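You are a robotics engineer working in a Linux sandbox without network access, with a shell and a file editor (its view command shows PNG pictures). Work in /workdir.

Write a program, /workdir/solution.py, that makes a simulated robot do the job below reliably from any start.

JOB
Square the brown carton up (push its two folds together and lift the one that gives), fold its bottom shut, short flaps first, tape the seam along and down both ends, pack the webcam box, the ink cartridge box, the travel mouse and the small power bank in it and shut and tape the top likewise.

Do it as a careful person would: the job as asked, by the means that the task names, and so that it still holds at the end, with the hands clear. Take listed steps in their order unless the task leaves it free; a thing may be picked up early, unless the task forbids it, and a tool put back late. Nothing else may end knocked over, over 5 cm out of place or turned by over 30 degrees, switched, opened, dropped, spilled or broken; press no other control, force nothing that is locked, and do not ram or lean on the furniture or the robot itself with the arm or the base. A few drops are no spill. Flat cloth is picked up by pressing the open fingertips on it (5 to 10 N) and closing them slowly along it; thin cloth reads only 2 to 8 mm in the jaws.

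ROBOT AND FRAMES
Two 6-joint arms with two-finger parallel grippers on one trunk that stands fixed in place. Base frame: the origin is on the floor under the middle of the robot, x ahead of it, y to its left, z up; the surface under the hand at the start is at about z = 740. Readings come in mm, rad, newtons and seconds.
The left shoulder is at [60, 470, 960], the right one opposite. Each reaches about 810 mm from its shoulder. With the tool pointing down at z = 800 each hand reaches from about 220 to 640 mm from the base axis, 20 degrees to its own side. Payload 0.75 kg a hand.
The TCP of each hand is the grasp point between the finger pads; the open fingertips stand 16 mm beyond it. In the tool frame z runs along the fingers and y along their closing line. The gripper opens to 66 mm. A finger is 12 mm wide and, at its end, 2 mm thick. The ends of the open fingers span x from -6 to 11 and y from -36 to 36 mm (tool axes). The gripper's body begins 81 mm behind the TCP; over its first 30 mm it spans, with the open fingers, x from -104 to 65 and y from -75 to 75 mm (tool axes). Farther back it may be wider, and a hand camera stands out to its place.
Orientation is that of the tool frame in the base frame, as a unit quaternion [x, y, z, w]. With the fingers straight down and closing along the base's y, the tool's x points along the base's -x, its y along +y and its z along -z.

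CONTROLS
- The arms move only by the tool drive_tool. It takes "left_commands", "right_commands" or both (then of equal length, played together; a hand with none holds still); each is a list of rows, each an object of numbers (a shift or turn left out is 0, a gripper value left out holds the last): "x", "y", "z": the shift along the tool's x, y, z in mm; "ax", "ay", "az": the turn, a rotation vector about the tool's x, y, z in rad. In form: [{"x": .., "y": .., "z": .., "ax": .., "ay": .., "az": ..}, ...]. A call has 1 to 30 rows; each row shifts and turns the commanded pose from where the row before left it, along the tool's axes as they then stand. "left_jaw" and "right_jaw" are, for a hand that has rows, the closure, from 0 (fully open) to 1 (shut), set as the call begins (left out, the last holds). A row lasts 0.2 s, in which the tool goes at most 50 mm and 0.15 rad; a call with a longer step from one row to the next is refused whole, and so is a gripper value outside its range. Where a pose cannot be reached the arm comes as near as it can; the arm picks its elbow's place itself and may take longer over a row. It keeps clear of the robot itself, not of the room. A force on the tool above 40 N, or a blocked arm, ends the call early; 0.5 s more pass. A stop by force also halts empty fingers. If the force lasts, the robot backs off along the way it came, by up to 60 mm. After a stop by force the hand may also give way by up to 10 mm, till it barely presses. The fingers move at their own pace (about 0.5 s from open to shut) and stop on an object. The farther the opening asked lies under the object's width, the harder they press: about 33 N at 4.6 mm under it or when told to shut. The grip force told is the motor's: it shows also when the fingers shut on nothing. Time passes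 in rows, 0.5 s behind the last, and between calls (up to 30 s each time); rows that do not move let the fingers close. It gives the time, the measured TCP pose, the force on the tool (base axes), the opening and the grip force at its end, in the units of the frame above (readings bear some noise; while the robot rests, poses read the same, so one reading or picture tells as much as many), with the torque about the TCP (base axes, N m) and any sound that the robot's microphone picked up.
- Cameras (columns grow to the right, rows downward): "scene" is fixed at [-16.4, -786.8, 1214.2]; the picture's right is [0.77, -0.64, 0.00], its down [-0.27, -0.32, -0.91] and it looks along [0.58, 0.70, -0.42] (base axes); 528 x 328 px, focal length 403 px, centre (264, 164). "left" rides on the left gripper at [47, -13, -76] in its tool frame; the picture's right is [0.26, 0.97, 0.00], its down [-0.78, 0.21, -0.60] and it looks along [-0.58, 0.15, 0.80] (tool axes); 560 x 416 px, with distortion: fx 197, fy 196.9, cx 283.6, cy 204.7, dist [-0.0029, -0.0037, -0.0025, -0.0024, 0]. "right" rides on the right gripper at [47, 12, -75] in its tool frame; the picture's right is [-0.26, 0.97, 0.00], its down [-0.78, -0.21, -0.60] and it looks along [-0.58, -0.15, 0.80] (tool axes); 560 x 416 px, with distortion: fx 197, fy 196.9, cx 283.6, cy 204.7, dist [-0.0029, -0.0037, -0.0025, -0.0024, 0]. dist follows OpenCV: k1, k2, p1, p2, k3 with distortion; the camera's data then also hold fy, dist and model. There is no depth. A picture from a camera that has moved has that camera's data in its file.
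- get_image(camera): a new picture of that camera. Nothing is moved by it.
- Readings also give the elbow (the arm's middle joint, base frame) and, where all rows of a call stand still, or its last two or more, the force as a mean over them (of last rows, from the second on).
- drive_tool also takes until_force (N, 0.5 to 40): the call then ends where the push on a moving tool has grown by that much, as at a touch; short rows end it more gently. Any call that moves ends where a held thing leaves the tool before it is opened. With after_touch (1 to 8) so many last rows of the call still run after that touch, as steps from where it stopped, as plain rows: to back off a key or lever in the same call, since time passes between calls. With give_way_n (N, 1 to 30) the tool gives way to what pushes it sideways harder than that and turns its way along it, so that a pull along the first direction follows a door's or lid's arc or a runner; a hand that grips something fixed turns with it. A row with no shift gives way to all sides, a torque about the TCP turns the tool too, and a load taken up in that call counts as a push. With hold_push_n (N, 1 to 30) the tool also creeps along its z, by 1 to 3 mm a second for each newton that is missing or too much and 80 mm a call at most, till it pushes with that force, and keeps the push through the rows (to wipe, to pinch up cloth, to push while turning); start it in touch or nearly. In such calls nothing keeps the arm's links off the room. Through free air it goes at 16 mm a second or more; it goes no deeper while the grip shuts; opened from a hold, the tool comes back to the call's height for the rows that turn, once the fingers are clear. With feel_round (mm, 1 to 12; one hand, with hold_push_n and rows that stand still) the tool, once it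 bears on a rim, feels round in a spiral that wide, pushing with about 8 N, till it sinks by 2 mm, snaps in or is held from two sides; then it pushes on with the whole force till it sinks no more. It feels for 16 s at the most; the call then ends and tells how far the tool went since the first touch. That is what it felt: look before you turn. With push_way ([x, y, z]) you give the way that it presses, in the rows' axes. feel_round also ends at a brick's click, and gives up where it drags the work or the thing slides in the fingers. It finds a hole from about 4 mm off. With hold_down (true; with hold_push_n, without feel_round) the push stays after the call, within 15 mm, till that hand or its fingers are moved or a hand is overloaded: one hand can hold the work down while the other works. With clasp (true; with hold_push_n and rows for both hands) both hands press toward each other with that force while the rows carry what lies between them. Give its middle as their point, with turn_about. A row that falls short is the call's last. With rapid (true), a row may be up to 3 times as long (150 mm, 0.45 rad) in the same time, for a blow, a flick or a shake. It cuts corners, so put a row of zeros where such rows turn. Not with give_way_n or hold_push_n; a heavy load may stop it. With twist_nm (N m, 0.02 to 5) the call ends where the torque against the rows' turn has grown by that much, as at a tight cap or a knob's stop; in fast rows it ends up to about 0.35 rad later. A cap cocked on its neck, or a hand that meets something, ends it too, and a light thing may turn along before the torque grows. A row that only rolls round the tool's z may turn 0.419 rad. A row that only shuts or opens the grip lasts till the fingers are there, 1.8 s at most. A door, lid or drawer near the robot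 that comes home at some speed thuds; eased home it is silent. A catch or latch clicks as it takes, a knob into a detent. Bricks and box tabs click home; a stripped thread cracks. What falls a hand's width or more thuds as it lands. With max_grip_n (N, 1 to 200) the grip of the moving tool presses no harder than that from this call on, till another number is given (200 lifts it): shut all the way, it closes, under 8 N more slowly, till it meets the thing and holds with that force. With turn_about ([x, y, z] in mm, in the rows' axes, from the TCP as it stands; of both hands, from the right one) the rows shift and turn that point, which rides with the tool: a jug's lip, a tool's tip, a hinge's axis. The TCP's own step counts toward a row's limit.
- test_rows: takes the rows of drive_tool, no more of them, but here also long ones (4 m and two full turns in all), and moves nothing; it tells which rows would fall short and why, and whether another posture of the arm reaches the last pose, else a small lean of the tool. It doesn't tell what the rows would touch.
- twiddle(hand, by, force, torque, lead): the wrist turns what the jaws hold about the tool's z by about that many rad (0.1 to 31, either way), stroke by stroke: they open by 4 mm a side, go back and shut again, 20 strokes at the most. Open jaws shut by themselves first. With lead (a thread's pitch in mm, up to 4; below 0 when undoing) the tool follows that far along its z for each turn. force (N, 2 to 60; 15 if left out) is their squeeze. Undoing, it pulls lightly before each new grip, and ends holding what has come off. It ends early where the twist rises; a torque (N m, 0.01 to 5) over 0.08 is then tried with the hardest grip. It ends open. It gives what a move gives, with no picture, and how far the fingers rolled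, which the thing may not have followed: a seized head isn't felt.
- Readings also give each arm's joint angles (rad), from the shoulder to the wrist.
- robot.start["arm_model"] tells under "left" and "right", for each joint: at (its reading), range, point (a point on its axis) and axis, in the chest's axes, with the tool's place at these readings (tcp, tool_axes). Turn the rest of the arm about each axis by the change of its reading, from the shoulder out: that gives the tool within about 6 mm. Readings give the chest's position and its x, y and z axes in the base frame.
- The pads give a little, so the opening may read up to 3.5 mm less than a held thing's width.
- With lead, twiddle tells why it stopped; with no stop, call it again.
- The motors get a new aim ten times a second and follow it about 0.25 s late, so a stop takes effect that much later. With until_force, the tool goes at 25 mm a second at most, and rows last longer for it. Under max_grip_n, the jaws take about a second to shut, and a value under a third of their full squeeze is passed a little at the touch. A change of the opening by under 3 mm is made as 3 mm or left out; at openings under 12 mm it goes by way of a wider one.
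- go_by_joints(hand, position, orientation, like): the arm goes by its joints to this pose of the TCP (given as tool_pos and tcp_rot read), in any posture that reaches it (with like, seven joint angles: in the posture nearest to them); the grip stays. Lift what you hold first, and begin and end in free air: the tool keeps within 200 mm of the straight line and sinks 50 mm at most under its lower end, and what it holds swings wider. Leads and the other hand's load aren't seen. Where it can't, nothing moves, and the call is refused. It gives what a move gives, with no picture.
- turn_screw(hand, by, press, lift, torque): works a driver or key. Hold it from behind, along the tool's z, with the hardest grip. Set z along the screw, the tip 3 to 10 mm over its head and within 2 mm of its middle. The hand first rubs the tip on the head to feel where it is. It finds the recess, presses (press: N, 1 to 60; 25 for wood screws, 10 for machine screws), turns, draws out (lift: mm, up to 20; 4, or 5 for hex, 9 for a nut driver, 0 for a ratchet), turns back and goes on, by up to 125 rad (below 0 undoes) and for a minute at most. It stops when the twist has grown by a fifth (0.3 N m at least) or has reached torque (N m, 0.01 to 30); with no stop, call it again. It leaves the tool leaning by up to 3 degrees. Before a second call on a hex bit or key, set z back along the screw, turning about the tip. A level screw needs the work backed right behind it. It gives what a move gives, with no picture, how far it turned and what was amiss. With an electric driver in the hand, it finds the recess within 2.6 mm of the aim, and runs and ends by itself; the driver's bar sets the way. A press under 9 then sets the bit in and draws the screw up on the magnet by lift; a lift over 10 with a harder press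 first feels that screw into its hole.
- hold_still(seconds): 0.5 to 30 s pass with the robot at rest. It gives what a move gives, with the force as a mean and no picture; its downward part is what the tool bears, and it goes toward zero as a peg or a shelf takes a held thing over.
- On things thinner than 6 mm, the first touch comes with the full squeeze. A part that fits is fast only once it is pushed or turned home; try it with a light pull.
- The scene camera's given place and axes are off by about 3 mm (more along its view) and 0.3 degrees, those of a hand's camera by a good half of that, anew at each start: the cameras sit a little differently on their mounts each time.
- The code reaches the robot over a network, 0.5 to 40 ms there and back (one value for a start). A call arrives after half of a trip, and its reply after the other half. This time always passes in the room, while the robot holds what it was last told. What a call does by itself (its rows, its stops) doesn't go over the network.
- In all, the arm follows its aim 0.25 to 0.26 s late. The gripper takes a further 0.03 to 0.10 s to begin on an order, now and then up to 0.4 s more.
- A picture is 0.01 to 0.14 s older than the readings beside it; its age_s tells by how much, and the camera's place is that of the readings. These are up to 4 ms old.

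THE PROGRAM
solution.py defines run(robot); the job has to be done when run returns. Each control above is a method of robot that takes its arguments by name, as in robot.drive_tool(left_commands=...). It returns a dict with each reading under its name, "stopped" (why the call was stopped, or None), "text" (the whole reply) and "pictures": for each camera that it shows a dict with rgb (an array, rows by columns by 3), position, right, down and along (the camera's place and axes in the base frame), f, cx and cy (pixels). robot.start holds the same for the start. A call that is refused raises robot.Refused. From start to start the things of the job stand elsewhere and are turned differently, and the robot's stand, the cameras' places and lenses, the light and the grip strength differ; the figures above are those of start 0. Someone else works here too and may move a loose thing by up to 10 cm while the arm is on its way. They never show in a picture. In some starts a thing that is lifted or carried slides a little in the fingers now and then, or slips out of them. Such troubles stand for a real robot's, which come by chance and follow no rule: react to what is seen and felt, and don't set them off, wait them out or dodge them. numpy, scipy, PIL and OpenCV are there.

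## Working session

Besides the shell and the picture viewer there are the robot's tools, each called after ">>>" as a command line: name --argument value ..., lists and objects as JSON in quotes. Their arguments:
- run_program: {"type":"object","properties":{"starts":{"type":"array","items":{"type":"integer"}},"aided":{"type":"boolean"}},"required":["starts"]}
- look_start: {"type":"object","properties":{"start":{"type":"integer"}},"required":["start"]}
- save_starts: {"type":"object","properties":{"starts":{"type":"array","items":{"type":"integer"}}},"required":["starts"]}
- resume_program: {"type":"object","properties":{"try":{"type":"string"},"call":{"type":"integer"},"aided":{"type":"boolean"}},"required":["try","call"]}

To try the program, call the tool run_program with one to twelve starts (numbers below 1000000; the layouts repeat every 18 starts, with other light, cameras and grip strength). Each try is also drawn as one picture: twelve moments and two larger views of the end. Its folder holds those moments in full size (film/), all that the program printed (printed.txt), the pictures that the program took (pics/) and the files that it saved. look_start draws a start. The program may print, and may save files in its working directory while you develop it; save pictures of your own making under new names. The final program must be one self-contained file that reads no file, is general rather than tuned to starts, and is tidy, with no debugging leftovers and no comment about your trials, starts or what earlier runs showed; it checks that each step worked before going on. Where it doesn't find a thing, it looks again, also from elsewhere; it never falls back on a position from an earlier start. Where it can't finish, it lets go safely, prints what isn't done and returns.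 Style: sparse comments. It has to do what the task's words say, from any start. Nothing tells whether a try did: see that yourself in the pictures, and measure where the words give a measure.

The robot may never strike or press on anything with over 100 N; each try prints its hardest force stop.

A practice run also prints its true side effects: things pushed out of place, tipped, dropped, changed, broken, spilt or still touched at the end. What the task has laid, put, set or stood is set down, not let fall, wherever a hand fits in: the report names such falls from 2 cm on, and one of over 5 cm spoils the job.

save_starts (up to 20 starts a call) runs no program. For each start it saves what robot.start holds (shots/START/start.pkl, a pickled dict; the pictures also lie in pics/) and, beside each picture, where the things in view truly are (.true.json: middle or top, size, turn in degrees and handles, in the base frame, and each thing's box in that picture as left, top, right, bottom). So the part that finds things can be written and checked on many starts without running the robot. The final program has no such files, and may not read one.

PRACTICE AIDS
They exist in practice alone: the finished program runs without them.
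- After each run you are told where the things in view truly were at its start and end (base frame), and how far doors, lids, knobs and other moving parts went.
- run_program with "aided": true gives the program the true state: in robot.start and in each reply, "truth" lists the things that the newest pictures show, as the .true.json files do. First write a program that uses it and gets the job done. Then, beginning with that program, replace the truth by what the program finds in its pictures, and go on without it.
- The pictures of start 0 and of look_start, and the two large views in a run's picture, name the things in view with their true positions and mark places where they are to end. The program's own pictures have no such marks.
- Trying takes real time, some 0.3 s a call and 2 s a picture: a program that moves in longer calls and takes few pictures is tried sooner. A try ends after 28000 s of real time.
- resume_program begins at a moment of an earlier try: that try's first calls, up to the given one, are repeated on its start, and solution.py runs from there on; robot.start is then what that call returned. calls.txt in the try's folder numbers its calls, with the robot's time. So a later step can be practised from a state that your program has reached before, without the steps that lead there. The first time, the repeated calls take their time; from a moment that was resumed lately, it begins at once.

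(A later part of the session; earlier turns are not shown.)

```bash
cd /workdir; sed -n 1,440p src/p5_steps.py
```

```text
# ---------------------------------------------------------------- the steps

SURVEY = ((300, 400, 1120, -45, 45, 0), (330, 470, 1100, 0, 14, 0), (300, 190, 1100, -5, 24, 0),
          (400, 260, 1100, -20, 8, 75), (420, 150, 1050, -40, 20, 0), (420, 200, 1070, -55, 22, -75),
          (480, 380, 1080, -90, 35, 0), (330, 300, 1100, -15, 8, 0), (400, 260, 1020, -35, 48, 0))
CAMERAS = HANDS + ('scene',)


class Workplace:
    """Knows where things are and looks for them."""

    def __init__(self, robot):
        self.body = Body(robot)
        self.left, self.right = self.body.arms.values()
        self.plan = Plan()
        self.carton = self.sighted = self.station = self.bare = self.wooden = None
        self.gun = self.gun_home = self.held = self.carried = None
        self.items, self.packed, self.doubts = {}, set(), []
        self.leans = cycle((33, 28, 38, 30, 36))

    def survey(self):
        views = self.body.look('scene')
        for x, y, z, azimuth, lean, roll in SURVEY:
            self.body.travel(left=(vec(x, y, z), tool(azimuth, lean, roll)), left_jaw=0, right_jaw=0,
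                             right=(vec(x, -y - 50, z), tool(-azimuth, lean, -roll)))
            views += self.body.look(*HANDS)
        views += self.body.look('scene')
        calibrate(self.body, views)
        self.take_stock(views)
        return True

    def take_stock(self, views):
        balance(self.body, views)
        front, left, self.bare = map_table(views, self.plan)
        self.wooden = (self.plan.points[..., 0] > front) & (self.plan.points[..., 1] < left)
        self.station = vec(max(375, front + 100), -30, TABLE)
        self.items = {item.name: find_item(views, item, self.plan, self.wooden) for item in ITEMS}
        self.carton, self.gun = find_flat_carton(views), find_gun(views, self.plan)
        if any(thing is None for thing in [self.carton, self.gun, *self.items.values()]):
            raise Setback('not all things are found')
        for item in self.items.values():
            self.bare |= self.wooden & (np.linalg.norm(self.plan.points - item.pose[0], axis=2) < 80)

    def travel(self, **ways):
        self.body.obstacles = [self.carton.block()]
        self.body.travel(**ways)

    def watch(self, *hands):
        """Takes hands back to where they see the carton, and gives all cameras' views."""
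        self.travel(**{hand: self.body.arms[hand].gaze(self.carton.pose[0], 430, 35) for hand in hands},
                    **{hand + '_jaw': 0 for hand in hands})
        return self.body.look(*CAMERAS)

    def locate(self, views, *guesses, shift=35, turn=14):
        """Takes the guess at the carton's state that the views bear out best."""
        for widening in (1, 3):
            found = [guess.fitted(views, widening * shift, widening * turn) for guess in guesses or [self.carton]]
            carton, quality = max(found, key=lambda result: result[0].evidence(views))
            if quality > 0.27:
                self.carton = carton
                return carton
        raise Setback('the carton is not as expected')

    def see_shear(self, views, shears):
        for _ in range(2):
            self.locate(views, max((self.carton.sheared(shear) for shear in shears), key=lambda guess: support(
                views, guess.shape(), guess.pose, np.outer(range(-30, 31, 6), np.r_[guess.pose[1][:, 0], 0, 0, 0]),
                5)[0].max()), shift=30, turn=8)
            shears = [shear for shear in self.carton.shear + np.arange(-9, 10, 3) if shear > 1]
        return self.carton.shear

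    def see_flaps(self, views, indices, angles=range(-10, 131, 7)):
        self.locate(views)
        self.carton = self.carton.with_flaps_seen(views, indices, angles)
        self.locate(views, shift=6, turn=3)
        return min(self.carton.upper[index] for index in indices)

    def at_station(self, taped):
        return Carton.standing(self.station + (10 if taped else -30) * EY, -28, taped)

    def clasp(self, spot, yaw, angle=0, gap=0, force=0, height=0, lift=0):
        """Fingertips on the long walls of the carton, which is tipped to the right by the angle."""
        away = toward(yaw - 90)
        normal, up = cos(angle) * away - sin(angle) * EZ, sin(angle) * away + cos(angle) * EZ
        height = height or self.carton.pose[0][2] - TABLE + 24
        point = spot + (76.5 - 1.5 * min(angle, 60)) * away + height * up + lift * EZ
        left, right = point - (153 + gap) * normal - 8 * up, point + gap * normal
        lean = np.interp(angle, (0, 45, 68, 86), (55, 78, 78, 56))
        return {'left': self.left.bearing(on(left, tool(yaw - 90, 45)), force * normal, left),
                'right': self.right.bearing(on(right, tool(min(90, 120 + yaw), lean), FRONT_OF_TIP), -force * normal, right)}

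    def through(self, *stages, **options):
        self.body.go(**{hand: [stage[hand] for stage in stages] for hand in HANDS}, **options)

    def slide(self, spot, yaw):
        """Clasps the standing carton and slides it to a place, where it stays clasped."""
        start = self.carton
        self.travel(**self.clasp(start.spot, start.yaw, gap=50, lift=80), left_jaw=0, right_jaw=1)
        self.through(self.clasp(start.spot, start.yaw, gap=14), rest=1)
        self.body.settle(*HANDS)
        self.through(self.clasp(start.spot, start.yaw, force=6), step=8, rest=1)
        self.through(*(self.clasp(start.spot + share * (spot - start.spot), start.yaw + share * (yaw - start.yaw), force=6)
                       for share in (0.5, 1)), step=12, rest=1)

    def recentre(self, within=20):
        """Brings the standing carton back to where both arms reach it well."""
        goal = self.at_station(bool(self.carton.lower[0]))
        for _ in range(2):
            start = self.carton
            shift, turn = goal.spot - start.spot, goal.yaw - start.yaw
            if norm(shift) < within and abs(turn) < within / 3.5:
                break
            self.slide(goal.spot + 5 * unit(shift), goal.yaw)
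            self.through(self.clasp(goal.spot, goal.yaw, gap=14), self.clasp(goal.spot, goal.yaw, gap=50, lift=80), step=15)
            self.carton = replace(start, pose=goal.pose)
            self.locate(self.watch(*HANDS))
            within *= 1.4

    def see_item(self, name, views, reach):
        item = self.items[name]
        pose, quality = fit(views, item.shape(), item.pose, sliding(20, 15))
        near = (np.linalg.norm(self.plan.points - item.pose[0], axis=2) < reach) & (self.bare | self.wooden)
        seen = replace(item, pose=pose) if quality > 0.5 else find_item(views, item, self.plan, near, 0.42)
        if seen is None and item.colour == 'white':
            seen = find_outline(views, item, self.plan, near)
        self.items[name] = seen or item
        return seen

    def search_item(self, name):
        """Looks for an item from above, then from other sides and farther afield."""
        spot, views = self.items[name].pose[0], []
        for distance, lean, swing, reach in ((280, 12, 0, 140), (330, 15, -45, 180), (420, 25, 0, 450)):
            self.travel(left=self.left.gaze(spot, distance, lean, self.left.radial(spot) + swing), left_jaw=0)
            views += self.body.look('left')
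            if self.see_item(name, views, reach):
                return self.items[name]
        raise Setback(f'the {name} is not found')


class Handling(Workplace):
    """Moves the things that are to be packed."""

    PACKING_PITCH = 25

    def blocks_but(self, name):
        return [item.block() for item in self.items.values() if item.name != name]

    def raised(self, pose):
        return moved(pose, 115 * EZ - 25 * toward(self.left.radial(pose[0])))

    def grip_merit(self, item, pose, carton=None):
        points = placed(HAND_POINTS, pose)
        return min(self.left.ease(pose), self.left.ease(self.raised(pose)), 4 * room(points, self.blocks_but(item.name)),
                   2 * (room(points, [(carton or self.carton).block()]) - 5), 40)

    def best_grip(self, item, pitches=(10, 0, 25, 38), carton=None):
        grips = [item.grip(pitch, turn) for pitch in pitches for turn in (0, 180)]
        return max(((self.grip_merit(item, grip, carton), grip) for grip in grips), key=lambda option: option[0])

    def is_parked(self, item, margin=0):
        """Out of the way of the work on the carton, and where it can be taken for packing."""
        outline = placed(corners(*((-size / 2, size / 2) for size in item.size)), item.pose)
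        limit = np.interp(np.abs(outline[:, 0] - self.station[0]), (100, 150, 190), (235, 170, 90))
        standing = self.at_station(True)
        standing = replace(standing, pose=moved(standing.pose, 20 * EY))
        return ((outline[:, 1] > limit + margin).all()
                and self.best_grip(item, [self.PACKING_PITCH], standing)[0] > 3 + margin)

    def parking_for(self, item):
        """Free places for the item, the handiest first."""
        bare = cv2.distanceTransform(self.bare.astype(np.uint8), cv2.DIST_L2, 5) * self.plan.CELL
        spots = self.plan.points[::4, ::4][bare[::4, ::4] > item.size[1] / 2 + 4]
        spots = spots[(spots[:, 1] > 120) & (np.linalg.norm(spots - self.left.shoulder, axis=1) < 700)]
        on_white = spots[:, 1] > self.plan.y[self.wooden.any(axis=0)][-1]
        costs = np.linalg.norm(spots - vec(430, 270, TABLE), axis=1) + 250 * on_white * (item.colour == 'white')
        for spot in spots[np.argsort(costs)]:
            for yaw in (-90, -65, -40, -115, 0):
                parked = replace(item, pose=(spot, rot(EZ, yaw)))
                ends = placed(corners((-1, -0.5, 0, 0.5, 1), (-1, 0, 1), (0,)) * item.size / 2, parked.pose)
                cells = np.round((ends[:, :2] - (self.plan.x[0], self.plan.y[0])) / self.plan.CELL).astype(int)
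                if ((cells < bare.shape).all() and bare[cells[:, 0], cells[:, 1]].min() > 6
                        and room(ends + 10 * EZ, self.blocks_but(item.name)) > 42 and self.is_parked(parked, 13)):
                    yield parked

    def draw_nearer(self, item):
        """Slides an item toward the left arm under a fingertip."""
        way = toward(self.left.radial(item.pose[0]) + 180)
        top = item.pose[0] + item.size[2] * EZ - 0.25 * item.size[1] * way * (not item.rounded)
        hand = 'left' if self.left.ease(self.left.touching(top)) > -12 else 'right'
        arm, length = self.body.arms[hand], np.clip(norm((top - self.left.shoulder)[:2]) - 560, 40, 110)
        if hand == 'right':
            self.travel(left=(vec(330, 400, 1050), tool(-15, 10)))
        self.travel(**{hand: arm.touching(top + 50 * EZ), hand + '_jaw': 1})
        self.body.go(rest=1, **{hand: arm.touching(top + 15 * EZ)})
        self.body.settle(hand)
        self.body.go(step=10, rest=1, **{hand: [arm.touching(top - 11 * EZ + share * length * way) for share in (0, 0.5, 1)]})
        self.body.lift(70, hand)
        self.items[item.name] = replace(item, pose=moved(item.pose, 0.8 * length * way))
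        if hand == 'right':
            self.watch('right')

    def pick(self, name, pitches=(10, 0, 25, 38)):
        """Takes an item up. While it is carried, its name and its pose in the hand are known."""
        body = self.body
        for _ in range(7):
            item = self.search_item(name)
            merit, grip = self.best_grip(item, pitches)
            if self.left.ease(grip) < 0:
                self.draw_nearer(item)
                continue
            self.travel(left=self.raised(grip))
            above = moved(grip, (item.bite + 24) * EZ)
            body.go(left=above, step=20, rest=1)
            body.settle('left', within=1.5)
            if self.still_there(item, body.look('left')):
                body.go(left=grip, step=14, rest=1)
                body.grip('left', 0, 20)
                if abs(body.opening('left') - item.size[1]) < 7:
                    position, rotation = joined(inverse(body.pose('left')), item.pose)
                    self.carried = name, (position * (1, 0, 1), rotation)
                    body.load['left'] = placed(item.shape()[0].points, self.carried[1])
                    body.go(left=[above, self.raised(grip)], step=22)
                    return
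                body.grip('left', 66)
            body.go(left=[above, self.raised(grip)], step=22)
        raise Setback(f'the {name} could not be gripped')

    def still_there(self, item, views):
        pose, quality = fit(views, item.shape(), item.pose, sliding(12, 8))
        return quality > 0.58 and abs((pose[0] - item.pose[0]) @ item.pose[1][:, 1]) < 7

    def check_held(self):
        name, held = self.carried
        if self.body.opening('left') < self.items[name].size[1] - 12:
            self.release(66)
            raise Setback(f'the {name} has slipped out')

    def release(self, width):
        self.body.grip('left', width, 20)
        self.body.load['left'], self.carried = np.zeros((0, 3)), None

    def put_down(self):
        body, (name, held) = self.body, self.carried
        for parked in self.parking_for(self.items[name]):
            poses = [joined((parked.pose[0], parked.pose[1] @ rot(EZ, turn)), inverse(held)) for turn in (0, 180)]
            pose = max(poses, key=lambda pose: self.grip_merit(parked, pose))
            if self.grip_merit(parked, pose) > 0:
                break
        else:
            parked, pose = self.items[name], joined(self.items[name].pose, inverse(held))
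        self.check_held()
        self.travel(left=self.raised(pose))
        self.items[name] = parked
        self.check_held()
        body.go(left=[moved(pose, 60 * EZ), moved(pose, 25 * EZ)], step=20, rest=1)
        body.settle('left')
        body.go(left=moved(pose, -4 * EZ), step=10, rest=1)
        self.release(66)
        body.go(left=[moved(pose, 55 * EZ), self.raised(pose)], step=22)

    def park(self, name):
        self.pick(name)
        self.put_down()

    def clear_table(self):
        self.watch('right')
        for _ in range(2 * len(self.items)):
            astray = [item for item in self.items.values() if not self.is_parked(item)]
            if not astray:
                return True
            item = max(astray, key=lambda item: self.best_grip(item)[0] + item.pose[0][1] / 50)
            self.park(item.name)
            self.search_item(item.name)
        raise Setback('the things are still in the way')

    def stow(self, name, x, tilt, floor):
        """Sets an item down in the carton, across it, with the hand tilted away from the nearer end."""
        body = self.body
        self.locate(self.watch('left'))
        self.recentre(28)
        carton = self.carton
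        if self.best_grip(self.search_item(name), [self.PACKING_PITCH])[0] < 0:
            self.park(name)
        self.pick(name, [self.PACKING_PITCH])
        held, (along, across, _) = self.carried[1], carton.pose[1].T

        def pose(x, y, z, tilt):
            return carton.rim(x, y, z), rot(across, -tilt) @ tool(carton.yaw - 90, self.PACKING_PITCH)

        self.travel(left=pose(0, 150, 190, 10))
        body.go(left=[pose(0, -10, 175, 10), pose(0, -15, 135, 10)], step=25, rest=1)
        self.check_held()
        down = pose(x, -30, floor - 98 - (tool(0, self.PACKING_PITCH) @ held[0])[2] + 20 * sin(tilt), tilt)
        above = moved(down, (carton.rim(0, 0, 40)[2] - down[0][2]) * (EZ - 0.5 * sin(tilt) * along))
        body.go(left=above, step=15, rest=1)
        body.settle('left')
        body.go(left=down, step=10, rest=1)
        self.check_held()
        self.release(min(66, self.items[name].size[1] + 8))
        body.go(left=[above, pose(0, -15, 150, 10)], step=20)

    def is_packed(self, name):
        """Looks into the carton for the item's colour."""
        self.travel(left=self.left.gaze(self.carton.rim(0, 0, -10), 330, 14), left_jaw=0)
        view, = self.body.look('left')
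        inside = self.carton.rim(0, 0, -45) + corners(range(-100, 101, 4), range(-68, 69, 4), (0,)) @ self.carton.pose[1].T
        return 16 * view.read(coloured(view.shades(), self.items[name].colour), inside[None]).sum() > 250

    def pack(self):
        ink, webcam, mouse, bank = self.items
        for name, x, tilt, base in ((ink, -16, 0, None), (webcam, 48, 14, None), (mouse, 48, 14, webcam),
                                    (bank, -12, 0, ink)):
            if name not in self.packed:
                self.stow(name, x, tilt, self.items[base].size[2] if base else 0)
                if not self.is_packed(name):
                    raise Setback(f'the {name} is not seen in the carton')
                self.packed.add(name)
        return True


class Shaping(Workplace):
    """Opens the carton up and turns it about."""

    OVERBEND = 128

    def drag(self, goal):
        """Slides the flat carton along under the fingertips."""
        for attempt in range(6):
            start, turn = self.carton.spot, wrap(-90 - self.carton.yaw)
            if norm(goal - start) < 20 + 4 * attempt and abs(turn) < 4 + 1.5 * attempt:
                return
            turn += np.clip(turn, -4, 4)
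            spots, shift = {'left': -85, 'right': 95}, goal - start
            if self.left.ease(self.left.touching(start - 85 * toward(self.carton.yaw))) < 0:
                spots, shift, turn = {'right': 0}, shift * max(0.4, 1 - 60 / norm(shift)), 0

            def poses(share, height):
                along = toward(self.carton.yaw + share ** 2 * turn)
                return {hand: self.body.arms[hand].touching(start + share * shift + x * along + height * EZ)
                        for hand, x in spots.items()}

            self.travel(**poses(0, 70), **{hand + '_jaw': 1 for hand in spots})
            self.body.go(step=15, rest=1, **poses(0, -4))
            self.body.go(step=15, rest=1, **{hand: [poses(share, -4)[hand] for share in (0.3, 0.55, 0.8, 1)]
                                             for hand in spots})
            self.body.go(**poses(1, 70))
            self.carton = Carton.lying(start + shift, self.carton.yaw + turn, 2)
            self.locate(self.watch(*HANDS), shift=45, turn=16)
        raise Setback('the flat carton does not slide to its place')

    def stop_finger(self, lean, depth=8):
        along = toward(self.carton.yaw)
        return on(self.carton.spot - 122 * along - depth * EZ, tool(self.carton.yaw, lean, -90))

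    def pop(self, lean):
        """Pushes the folds together, harder each time, and lifts the right one till it gives."""
        body, flat = self.body, self.carton

        def finger(overlap, height):
            return on(flat.spot + (268 - overlap) * toward(flat.yaw) + height * EZ, tool(flat.yaw + 190, lean),
                      BACK_OF_TIP)

        self.travel(left=moved(self.stop_finger(30), 75 * EZ), right=finger(-12, 65), left_jaw=1, right_jaw=1)
        body.settle(*HANDS)
        body.go(left=self.stop_finger(30), right=finger(-12, -4), step=15, rest=1)
        for overlap in (26, 34, 42, 52):
            body.go(right=[finger(overlap - 8, 0), finger(overlap - 3, 18), finger(overlap, 33)], step=8, rest=3)
            views = body.look(*CAMERAS)
            self.carton = max((flat.sheared(shear) for shear in range(2, 40, 3)), key=lambda c: c.evidence(views, 3))
            if self.carton.shear > 7:
                return True
            body.go(right=[finger(-5, 30), finger(-10, -4)], step=15)
        body.lift(70, *HANDS)
        self.carton = flat
        return False

    def raise_walls(self):
        """Leads the fold up its arc, then bends the walls past square so that they spring back to it."""
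        body, yaw = self.body, self.carton.yaw
        along = toward(yaw)

        def finger(angle, push, down=0):
            wall = cos(angle) * along + sin(angle) * EZ
            point = self.carton.spot + 110 * along + 3 * EZ + (150 - down) * wall
            return on(point - push * unit(220 * along + 150 * wall), tool(yaw + 190, 33), FRONT_OF_TIP)

        def presser(angle, height):
            point = self.carton.spot + (30 + 150 * cos(angle)) * along + (6 + 150 * sin(angle) + height) * EZ
            return on(point, tool(yaw, 25, -90))

        for angle, push, lean in ((20, 28, 30), (35, 26, 33), (50, 24, 38), (65, 22, 44), (78, 20, 48), (90, 18, 50)):
            if angle > self.carton.shear:
                body.go(left=self.stop_finger(lean, 6), right=finger(angle, push), step=8, rest=1)
        body.go(right=finger(92, 12, 10), step=8, rest=1)
        aside = self.carton.spot - 180 * along
        body.go(left=[on(aside + 40 * EZ, tool(yaw, 45, -90)), on(aside - 20 * along + 200 * EZ, tool(yaw, 30, -90))])
        if self.see_shear(body.look(*CAMERAS), range(2, 100, 7)) < 60:
            raise Setback('the walls have not risen')
        body.go(left=[presser(92, 30), presser(94, -26)], step=14, rest=1)
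        body.go(right=finger(87, -60, -40), step=15)
        top, angle, short = body.pose('left')[0][2], 94, 20
        while short > 2 and angle < 140:
            angle += min(12, 0.7 * short + 1)
            body.go(left=presser(angle, -24 + 0.35 * (angle - 105)), step=10, rest=2)
            short = self.OVERBEND - 90 - np.degrees(np.arccos(min(1, 1 - (top - body.pose('left')[0][2]) / 150)))
        body.wait(1.5)
        body.go(left=[presser(angle, -14) for angle in (120, 105, 90)], step=7, rest=1)
        body.go(left=presser(90, 70))

    def square_up(self):
        if self.see_shear(self.watch(*HANDS), range(2, 115, 7)) > 70:
            return True
        if self.carton.shear < 12:
            self.carton = self.carton.sheared(2)
            self.drag(vec(max(380, self.station[0] - 10), -20, TABLE))
        if self.carton.shear >= 12 or self.pop(next(self.leans)):
            self.raise_walls()

    def reorient(self, move, goal):
        """Makes the move unless the carton is seen upright or lying as the goal is."""
        self.locate(self.watch(*HANDS), self.carton, *self.doubts, shift=45, turn=16)
        self.doubts = []
        if self.carton.upright == goal.upright:
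            return True
        self.doubts = [goal]
        move(goal)
        self.carton, self.doubts = goal, [self.carton]

    def stand_up(self, taped):
        return self.reorient(self.lift_by_flap, self.at_station(taped))

    def lay_down(self):
        return self.reorient(self.tip_over, Carton.lying(self.station + vec(15, -113, 0), 0, lower=(90,) * 4))

    def lift_by_flap(self, standing):
        """Pinches the topmost flap at one end of the lying carton and sets the carton on its other end."""
        body, lying = self.body, self.carton
        along, outward = lying.pose[1][:, 0], (1 if standing.lower[0] else -1) * lying.pose[1][:, 2]
```

```bash
cd /workdir; sed -n 441,880p src/p5_steps.py
```

```text
        hinge = lying.pose[0] + 77 * sin(lying.shear) * EZ + 75 * cos(lying.shear) * along + 50.5 * outward
        foot = standing.pose[0][2] - TABLE

        def pinch(bend, lean, back=0):
            flap = cos(bend) * outward + sin(bend) * EZ
            fingers = sin(lean) * along - cos(lean) * flap
            return hinge + 50 * flap - back * fingers, frame(fingers, np.cross(along, fingers))

        def carried(share, lift=25, back=0):
            turn = rot(EZ, share ** 1.3 * wrap(standing.yaw - lying.yaw)) @ rot(np.cross(outward, EZ), 90 * share)
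            centre = lying.pose[0] + share * (standing.pose[0] - lying.pose[0]) - 30 * sin(180 * share) * EX
            centre[2] = TABLE + 77 * cos(90 * share) + foot * sin(90 * share) + lift
            position, rotation = pinch(20 - 18 * share, 22 + 10 * share, back)
            return centre + turn @ (position - lying.pose[0]), turn @ rotation

        self.travel(left=pinch(20, 22, 70), left_jaw=0)
        body.settle('left')
        body.go(left=pinch(20, 22), step=18, rest=1)
        body.grip('left', 0)
        body.go(left=[carried(share) for share in (0.15, 0.3, 0.45, 0.6, 0.8, 1)], step=22, rest=2)
        body.settle('left', within=6)
        body.go(left=carried(1, -2), step=8, rest=1)
        body.grip('left', 40)
        body.go(left=carried(1, 0, 90), step=20)

    def tip_over(self, lying):
        """Squeezes the standing carton between the hands and lays it on its long wall."""
        body, goal = self.body, lying.spot + 113 * EY

        def poses(angle, **details):
            return self.clasp(goal, 0, angle, **details)

        self.slide(goal, 0)
        for angle in (15, 30, 45, 60):
            self.through(poses(angle - 7, force=6), poses(angle, force=6), step=12, rest=1)
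        self.through(poses(66, force=2), dict(poses(72), left=poses(70, gap=40)['left']), step=15)
        body.go(right=[poses(angle, height=height)['right'] for angle, height in ((80, 160), (86, 195))], step=15)
        body.go(right=moved(poses(86, height=215)['right'], 120 * EZ))


class Closing(Workplace):
    """Folds the flaps at the upper end."""

    STIFFNESS = 0.1, 0.24

    def finger(self, hand, flap, along, angle, out, off=3):
        """Shut fingers on the outer face of a flap."""
        carton, side = self.carton, self.body.arms[hand].side
        if flap > 1:
            rotation = tool(carton.yaw + (-65 if side > 0 else 85), 36, -90 * side)
        else:
            tilt = rot(carton.pose[1][:, 1], -side * np.interp(angle, (80, 165), ((24, 10)[flap], 2)))
            pitch = np.interp(angle - out / 8, (-15, 60), ((12, 36)[flap], 15 if flap and along < 0 else 12))
            rotation = tilt @ tool(carton.yaw - 90 * side, pitch)
        return on(carton.on_flap(flap, angle, out, along, off), rotation)

    def pushing(self, hand, flap, along, angle, out, force):
        pose = self.finger(hand, flap, along, angle, out)
        way = self.carton.flap_way(flap, angle + 90 + np.interp(angle, (30, 60), (30, 0)))
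        return self.body.arms[hand].bearing(pose, force * way, placed(vec(*TIP), pose))

    def above(self, hand, flap, along):
        return self.finger(hand, flap, along, min(self.carton.upper[flap], 40) / 2, 118, 36)

    def bend(self, **jobs):
        """Folds flaps, each job being a flap, a place along it and an angle.

        The fingers keep in step and at first slide toward the hinges, so that they press the carton down
        rather than push it away."""
        body, rest = self.body, self.carton.upper
        body.go(rest=1, **{hand: [self.above(hand, flap, along), self.finger(hand, flap, along, rest[flap], 63, 20)]
                           for hand, (flap, along, _) in jobs.items()})
        body.settle(*jobs)
        extra = dict.fromkeys(jobs, 1.0)
        for turn in (3, 12, 22, 33, 46, 60, 75, 90, 110, 130, 150, 170):
            aims = {hand: (flap, along, min(rest[flap] + turn, last), np.interp(turn, (3, 33, 46), (63, 53, 50)) - 3 * (flap < 2))
                    for hand, (flap, along, last) in jobs.items()}
            for _ in range(3):
                forces = {hand: extra[hand] + self.STIFFNESS[flap > 1] * min(angle - rest[flap], 50)
                          for hand, (flap, _, angle, _) in aims.items()}
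                body.go(step=12, rest=1, **{hand: self.pushing(hand, *aims[hand], forces[hand]) for hand in jobs})
                lags = {hand: self.lag(hand, *aims[hand], body.pose(hand)) for hand in jobs}
                for hand in jobs:
                    give = -self.lag(hand, *aims[hand], self.pushing(hand, *aims[hand], 1))
                    extra[hand] = np.clip(extra[hand] + 0.7 * lags[hand] / max(give, 1), -4, 10)
                if max(lags.values()) < 5:
                    break
            if any(lags[hand] > 13 and aims[hand][2] < 80 for hand in jobs):
                raise Setback('a flap is caught')
            if all(aims[hand][2] == jobs[hand][2] for hand in jobs):
                return

    def lag(self, hand, flap, along, angle, out, pose):
        """How far the fingertip is short of the flap at this angle."""
        behind = self.carton.on_flap(flap, angle, out, along, 3) - placed(vec(*TIP), pose)
        return behind @ self.carton.flap_way(flap, angle + 90)

    def fold_short_flaps(self, hold_far):
        """Bends them in well past flat, since they spring back. The far one may be held just below flat instead."""
        jobs = {'left': (0, -14, 160), 'right': (1, -21, 102) if hold_far else (1, 14, 160)}
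        self.travel(left_jaw=1, right_jaw=1, **{hand: self.above(hand, *jobs[hand][:2]) for hand in HANDS})
        self.bend(**jobs)
        self.body.wait(4)
        self.body.go(step=20, **{hand: [self.finger(hand, *jobs[hand][:2], *stage) for stage in ((130, 47), (80, 47), (15, 115))]
                                 for hand in HANDS[:2 - hold_far]})
        self.carton = replace(self.carton, upper=(90, 90) + self.carton.upper[2:])

    def fold_long_flaps(self, **places):
        """Ends with the fingers pressing them flat."""
        jobs = {hand: (2 + HANDS.index(hand), x) for hand, x in places.items()}
        self.bend(**{hand: (*job, 78) for hand, job in jobs.items()})
        self.body.go(step=12, rest=1, **{hand: self.pushing(hand, *job, 91, 50, 18) for hand, job in jobs.items()})
        for flap, _ in jobs.values():
            self.carton = self.carton.folded(flap, 88)

    def let_rise(self, hand, x):
        flap = 2 + HANDS.index(hand)
        self.body.go(**{hand: [self.finger(hand, flap, x, 45, 55, 10), self.finger(hand, flap, x, 10, 95, 0)]})
        self.carton = self.carton.folded(flap, 47)

    def straddling(self, angle, off):
        return on(self.carton.on_flap(2, angle, 42, -50, off), tool(self.carton.yaw - 10, 35), (9, 33, 16))

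    def straddle(self, x):
        """While the right hand keeps its flap down, the left one comes to hold both."""
        body = self.body
        self.let_rise('left', x)
        body.go(left=self.straddling(30, 75), left_jaw=0, rest=1)
        self.carton = replace(self.carton, shear=90)
        self.see_flaps(body.look(*CAMERAS), [2, 3], range(0, 95, 7))
        if self.carton.upper[3] < 70 or self.carton.upper[2] < 20:
            raise Setback('the long flaps have not folded')
        body.settle('left')
        body.go(left=[self.straddling(35, 25), self.straddling(65, 0), self.straddling(90, -22)], step=15, rest=1)
        body.go(right=self.finger('right', 3, 50, 90, 40, 80))
        self.carton = replace(self.carton, upper=(90, 90, 88, 88))
        if self.see_flaps(self.watch('right'), [2, 3], range(20, 95, 7)) < 75:
            raise Setback('the long flaps are not held down')

    def close_empty(self):
        for _ in range(2 * (max(self.carton.upper[2:]) < 25)):
            self.fold_short_flaps(False)
            self.see_upper_end()
            if min(self.carton.upper[:2]) > 84:
                break
        if min(self.carton.upper[:2]) < 70 and max(self.carton.upper[2:]) < 25:
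            raise Setback('the short flaps do not stay down')
        self.travel(left=self.above('left', 2, 0), right=self.above('right', 3, 0), left_jaw=1, right_jaw=1)
        self.fold_long_flaps(left=0, right=0)
        self.let_rise('right', 0)
        self.fold_long_flaps(right=55)
        self.straddle(0)

    def close_packed(self):
        """The far short flap has no room to be bent in, so it is held down till a long flap lies on it."""
        if self.carton.upper[2] < 25:
            self.fold_short_flaps(True)
        else:
            self.travel(left=self.above('left', 2, -20), right=self.above('right', 3, 55), left_jaw=1, right_jaw=1)
        self.fold_long_flaps(left=-20)
        self.body.lift(105, 'right')
        self.body.go(right=self.above('right', 3, 55), rest=1)
        if self.see_flaps(self.body.look(*CAMERAS), [2], range(0, 95, 7)) < 65:
            raise Setback('a long flap is caught on the short ones')
        self.fold_long_flaps(right=55)
        self.straddle(-20)

    def see_upper_end(self):
        views = self.watch(*HANDS)
        if not self.carton.lower[0]:
            self.see_shear(views, range(78, 109, 6))
        self.see_flaps(views, [2, 3, 0, 1])

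    def close(self):
        """Ends with the left hand holding the long flaps down."""
        self.recentre()
        if min(self.carton.upper[2:]) > 78:
            self.travel(left=self.straddling(90, 70), left_jaw=0)
            self.body.settle('left')
            self.body.go(left=self.straddling(90, -22), step=15, rest=1)
        elif self.carton.lower[0]:
            self.close_packed()
        else:
            self.close_empty()


class Taping(Workplace):
    """Works the tape gun, which hangs from the right hand."""

    GRASP, PINCH = vec(46, 0, 1), vec(32, 0, -3)
    CANT = 2
    RIDE = 12
    ASIDE = vec(400, -400, 1080), tool(20)

    def in_hand(self, pivot):
        """The gun's pose in the hand once it has swung down about the pinch."""
        rotation = rot(EY, -pivot) @ np.diag(vec(1, -1, -1))
        return -rotation @ self.PINCH, rotation

    def grip_on_gun(self):
        point, yaw = placed(self.GRASP, self.gun), heading(self.gun[1][:, 0])
        poses = [(point, tool(yaw + 180 + skew)) for skew in (0, 3, -3, 6, -6, 9, -9, 12, -12, 15, -15)]
        return next(pose for pose in poses if abs(self.right.solve(self.body.command_for('right', pose))[5]) < 171)

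    def see_gun(self):
        self.travel(right=self.right.gaze(placed(vec(90, 0, 0), self.gun), 330, 8), right_jaw=0)
        gun = find_gun(self.body.look(*CAMERAS), self.plan)
        if gun is None:
            raise Setback('the tape gun is not found')
        self.gun = gun

    def take_gun(self):
        body = self.body
        self.see_gun()
        for _ in range(3):
            self.travel(right=moved(self.grip_on_gun(), 100 * EZ))
            body.go(right=moved(self.grip_on_gun(), 55 * EZ), rest=1)
            body.settle('right')
            gun, quality = fit(body.look('right', 'scene'), GUN, self.gun, sliding(12, 5))
            if quality > 0.3:
                self.gun = gun
                break
            body.lift(100, 'right')
            self.see_gun()
        grip = self.grip_on_gun()
        body.go(right=moved(grip, 35 * EZ), step=12, rest=1)
        body.settle('right', within=1.5)
        body.go(right=grip, step=10, rest=1)
        body.settle('right')
        body.grip('right', 0)
        if body.opening('right') < 10:
            raise Setback('the tape gun is not in the hand')
        self.held, self.gun_home = self.in_hand(52), self.gun_home or self.gun
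        body.load['right'] = placed(np.concatenate([lump.points for lump in GUN]), self.held)
        body.go(right=moved(grip, 250 * EZ), step=20, rest=2)
        self.travel(right=self.ASIDE)

    def pivoted(self, angle):
        return joined((np.zeros(3), rot(EY, -angle)), self.held)

    def see_gun_in_hand(self, views, anew):
        """The gun's pose in the hand. Unless it is seen anew, it has only turned about the pinch."""
        hand = self.body.pose('right')
        guesses = [joined(hand, self.pivoted(angle)) for angle in range(-28, 25, 4)]
        guesses.sort(key=lambda pose: -support(views, GUN, pose, grain=7)[0][0])
        shape, found = [Lump(lump.points - self.PINCH) for lump in GUN], []
        for gun in guesses[:2] + [joined(hand, self.held)]:
            gun = placed(self.PINCH, gun), gun[1]
            screens = [Lump(placed(lump.points, joined(inverse(gun), self.carton.pose))) for lump in self.carton.shape()]
            freedom = np.kron(np.eye(2), gun[1].T) * vec(10, 2, 7, 2, 5, 4)[:, None]
            for share in (1, 0.5):
                gun, quality = fit(views, shape, gun, share * (freedom if anew else freedom[3:] * [[1], [1], [2.5]]),
                                   screens)
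            found.append((quality, gun))
        quality, gun = max(found, key=lambda result: result[0])
        if quality < 0.25 or self.body.opening('right') < 10:
            raise Setback('the tape gun is not seen in the hand')
        return joined(inverse(hand), (placed(-self.PINCH, gun), gun[1]))

    @staticmethod
    def pivot_of(held):
        return heading(placed(ROLLER, held)[[0, 2]])

    def follow(self, view):
        """Follows the carton's small shifts in the scene camera, as the hands' cameras are too near."""
        seen, quality = (self.sighted or self.carton).fitted([view], 16, 8)
        if quality > 0.35:
            if self.sighted:
                self.carton = replace(self.carton, pose=joined(seen.pose, joined(inverse(self.sighted.pose), self.carton.pose)))
            self.sighted = seen

    def sight(self, anew=False):
        """Sees the carton and the gun. Under load only the gun's pivoting counts, as the rest springs back."""
        views = self.body.look('left', 'scene')
        self.follow(views[-1])
        seen = self.see_gun_in_hand(views, anew)
        self.held = seen if anew else self.pivoted(self.pivot_of(seen) - self.pivot_of(self.held))
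        return self.roller(seen)

    def cant_at(self, x):
        return np.interp(x, (110, 124), (self.CANT, 0))

    def roller_at(self, x, z, lean, push=(0, 0)):
        """The hand's pose with the roller over the seam, the handle leaning ahead, and pushing so."""
        along, across, _ = self.carton.pose[1].T
        point, force = self.carton.rim(x, 0, z), push[0] * along + push[1] * EZ
        gun = on(point, rot(across, -lean) @ np.c_[-EZ, along, -across] @ rot(EY, self.cant_at(x)), ROLLER)
        pose = self.right.bearing(joined(gun, inverse(self.held)), force, point)
        return moved(pose, -0.4 * (push[0] <= 0) * ((placed(ROLLER, joined(pose, self.held)) - point) @ across) * across)

    def roller(self, held=None):
        """Where the roller is, measured from the middle of the upper rim."""
        point = placed(ROLLER, joined(self.body.pose('right'), held or self.held))
        return placed(point, inverse(self.carton.pose)) - 50.5 * EZ

    def steer(self, cant, gain=0.6):
        """Brings the roller back toward the seam and its axle back to level."""
        hand, across = self.body.pose('right'), self.carton.pose[1][:, 1]
        gun = joined(hand, self.held)
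        righting = gain * (cant - np.degrees(np.arcsin(gun[1][:, 0] @ across))) * np.cross(gun[1][:, 0], across)
        lever = placed(ROLLER, gun) - hand[0]
        shift, turn = self.body.bias['right']
        self.body.bias['right'] = (shift + lever - rot(righting) @ lever - gain * np.clip(self.roller()[1], -8, 8) * across,
                                   turn + righting)

    def roll(self, *stages, step=12):
        """Leads the roller on, and tells whether tape has run out."""
        body = self.body
        body.heard = ''
        body.go(right=[self.roller_at(*stage) for stage in stages], step=step, rest=1)
        if 'snap' in body.heard:
            raise Setback('the tape has torn')
        self.steer(self.cant_at(stages[-1][0]))
        return 'rip' in body.heard

    def hover(self, *stages):
        """Brings the roller to a place off the carton, truly in line with the seam."""
        self.body.go(right=[self.roller_at(*stage) for stage in stages], step=22, rest=1)
        self.body.settle('right')

    def lean_for(self, x, z, leans):
        """The first of the leans that the arm can reach there."""
        return max(leans, key=lambda lean: min(-10, self.right.ease(self.roller_at(x, z, lean))))

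    def tape_far_end(self):
        self.travel(right=self.roller_at(120, 60, 4))
        self.locate(self.body.look('left', 'scene'), shift=14, turn=7)
        self.sighted = None
        self.sight(True)
        lean = self.lean_for(148, 20, (-8, -4, 0, 4, 8))
        self.hover((146, 32, lean), (148, 10, lean))
        self.sight(True)
        for force in (8, 10, 12):
            self.hover((146, -54, lean))
            push = -force, 0
            laid = self.roll((124, -58, lean, push), (124, -22, lean, push))
            laid |= self.roll((124, np.clip(-30 - self.roller()[2], -22, 10), lean, push))
            self.body.go(right=self.roller_at(135, -5, lean), step=22)
            if laid:
                self.hover((126, 36, -1), (102, 38, -1))
                return
        raise Setback('the tape does not take')

    def over_carton(self, x, y, z):
        return on(self.carton.rim(x, y, z), tool(self.carton.yaw - 50, 38, -90))

    def tape_top(self):
        """Once the tape holds the flaps, the left hand makes way."""
        body, press = self.body, (0, -15)
        for x in (96, 84):
            self.sight(True)
            self.hover((x, 34, -1))
            self.roll((x - 6, self.RIDE, -1, press))
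            if self.roller()[2] > 0:
                break
            self.hover((128, 0, -1), (124, 38, -1), (102, 38, -1))
        if self.roller()[2] < 0 or not self.roll((25, self.RIDE, 0, press)):
            raise Setback('the tape does not take')
        above = moved(body.pose('left'), 45 * EZ)
        body.go(left=[above, moved(above, 130 * self.carton.pose[1][:, 1]), self.over_carton(-60, 130, 110)])
        x = 25
        for goal in (-35, -85, -104):
            x += np.clip(goal - self.sight()[0], -75, 0)
            self.roll((x, self.RIDE, 0, press))
            if self.roller()[2] < 0:
                break

    def tape_near_end(self):
        """The left hand holds the carton on the seam, where the push cannot turn it."""
        body, lean = self.body, self.lean_for(-140, -50, (82, 78, 74, 70, 66, 62))
        self.hover((-112, 36, 0), (-134, 32, 30), (-146, 14, 60), (-146, -8, lean))
        body.go(left=[self.over_carton(0, 60, 50), self.over_carton(0, 3, 20)], left_jaw=1, rest=1)
        body.settle('left')
        body.go(left=self.left.bearing(self.over_carton(0, 3, 0), -15 * EZ, self.carton.rim(0, 3)), step=8, rest=1)
        self.sight(True)
        self.hover((-141, -18, lean))
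        laid = [self.roll((-112 - self.RIDE, z, lean, (12, 0))) for z in (-18, -44)]
        depth = -self.sight()[2]
        if depth < 56 or not any(laid):
            laid.append(self.roll((-112 - self.RIDE, max(-70, depth - 114), lean, (14, 0))))
        body.go(right=[self.roller_at(*stage) for stage in ((-155, -50, 55), (-175, 0, 25), (-160, 80, 0))], step=22)
        body.go(left=[self.over_carton(0, 10, 50), self.over_carton(30, 150, 120)])
        body.go(right=self.roller_at(-20, 95, 0))
        if not any(laid):
            raise Setback('the tape does not take')

    def lowering(self, skew, lean):
        """The hand's way in laying the gun down, roller first, so that it swings back to level."""
        yaw, pitch = heading(self.gun_home[1][:, 0]) + skew, self.pivot_of(self.held) - lean
        roller = placed(vec(100, 0, -3), self.gun_home) + 140 * toward(yaw)
        stages = [(pitch, 80), (pitch, 35)] + [(angle, 0) for angle in np.linspace(pitch, 0, 5)] + [(0, 100)]
        return [(roller + (208 * sin(angle) + height) * EZ - 208 * cos(angle) * toward(yaw), tool(yaw, lean, 180))
                for angle, height in stages]

    def return_gun(self):
        body = self.body

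        def merit(way):
            twist = np.ptp([self.right.solve(pose)[5] for pose in way])
            return min(-10, 90 - twist, *map(self.right.ease, way))

        way = max((self.lowering(skew, lean) for skew in sorted(range(-20, 21, 4), key=abs) for lean in (12, 0, 24)),
                  key=merit)
        self.travel(right=self.ASIDE)
        self.travel(right=way[0])
        body.go(right=way[1], rest=1)
        body.settle('right')
        body.go(right=way[2:-1], step=15, rest=1)
        body.grip('right', 66)
        body.load['right'] = np.zeros((0, 3))
        self.held, self.gun = None, self.gun_home
        body.go(right=way[-1])

    def seal(self):
        """Up the far end, along the seam and down the near end, in one strip."""
        self.take_gun()
        self.tape_far_end()
        self.tape_top()
        self.tape_near_end()
        self.return_gun()

    def is_taped(self):
        carton = self.carton
        self.travel(left=self.left.gaze(carton.rim(-90, 0, -10), 380, 35),
                    right=self.right.gaze(carton.rim(111, 0, -20), 270, 45, carton.yaw + 125))
        covers = self.tape_cover(self.body.look(*CAMERAS))
        self.watch('right')
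        return min(covers) > 0.7

    def tape_cover(self, views):
        return [1]

    def tidy_gun(self):
        self.see_gun()
        shift = placed(vec(100, 0, 0), self.gun) - placed(vec(100, 0, 0), self.gun_home)
        if norm(shift) < 35 and norm(turn_between(self.gun[1], self.gun_home[1])) < 25:
            return True
        self.take_gun()
        self.return_gun()
```

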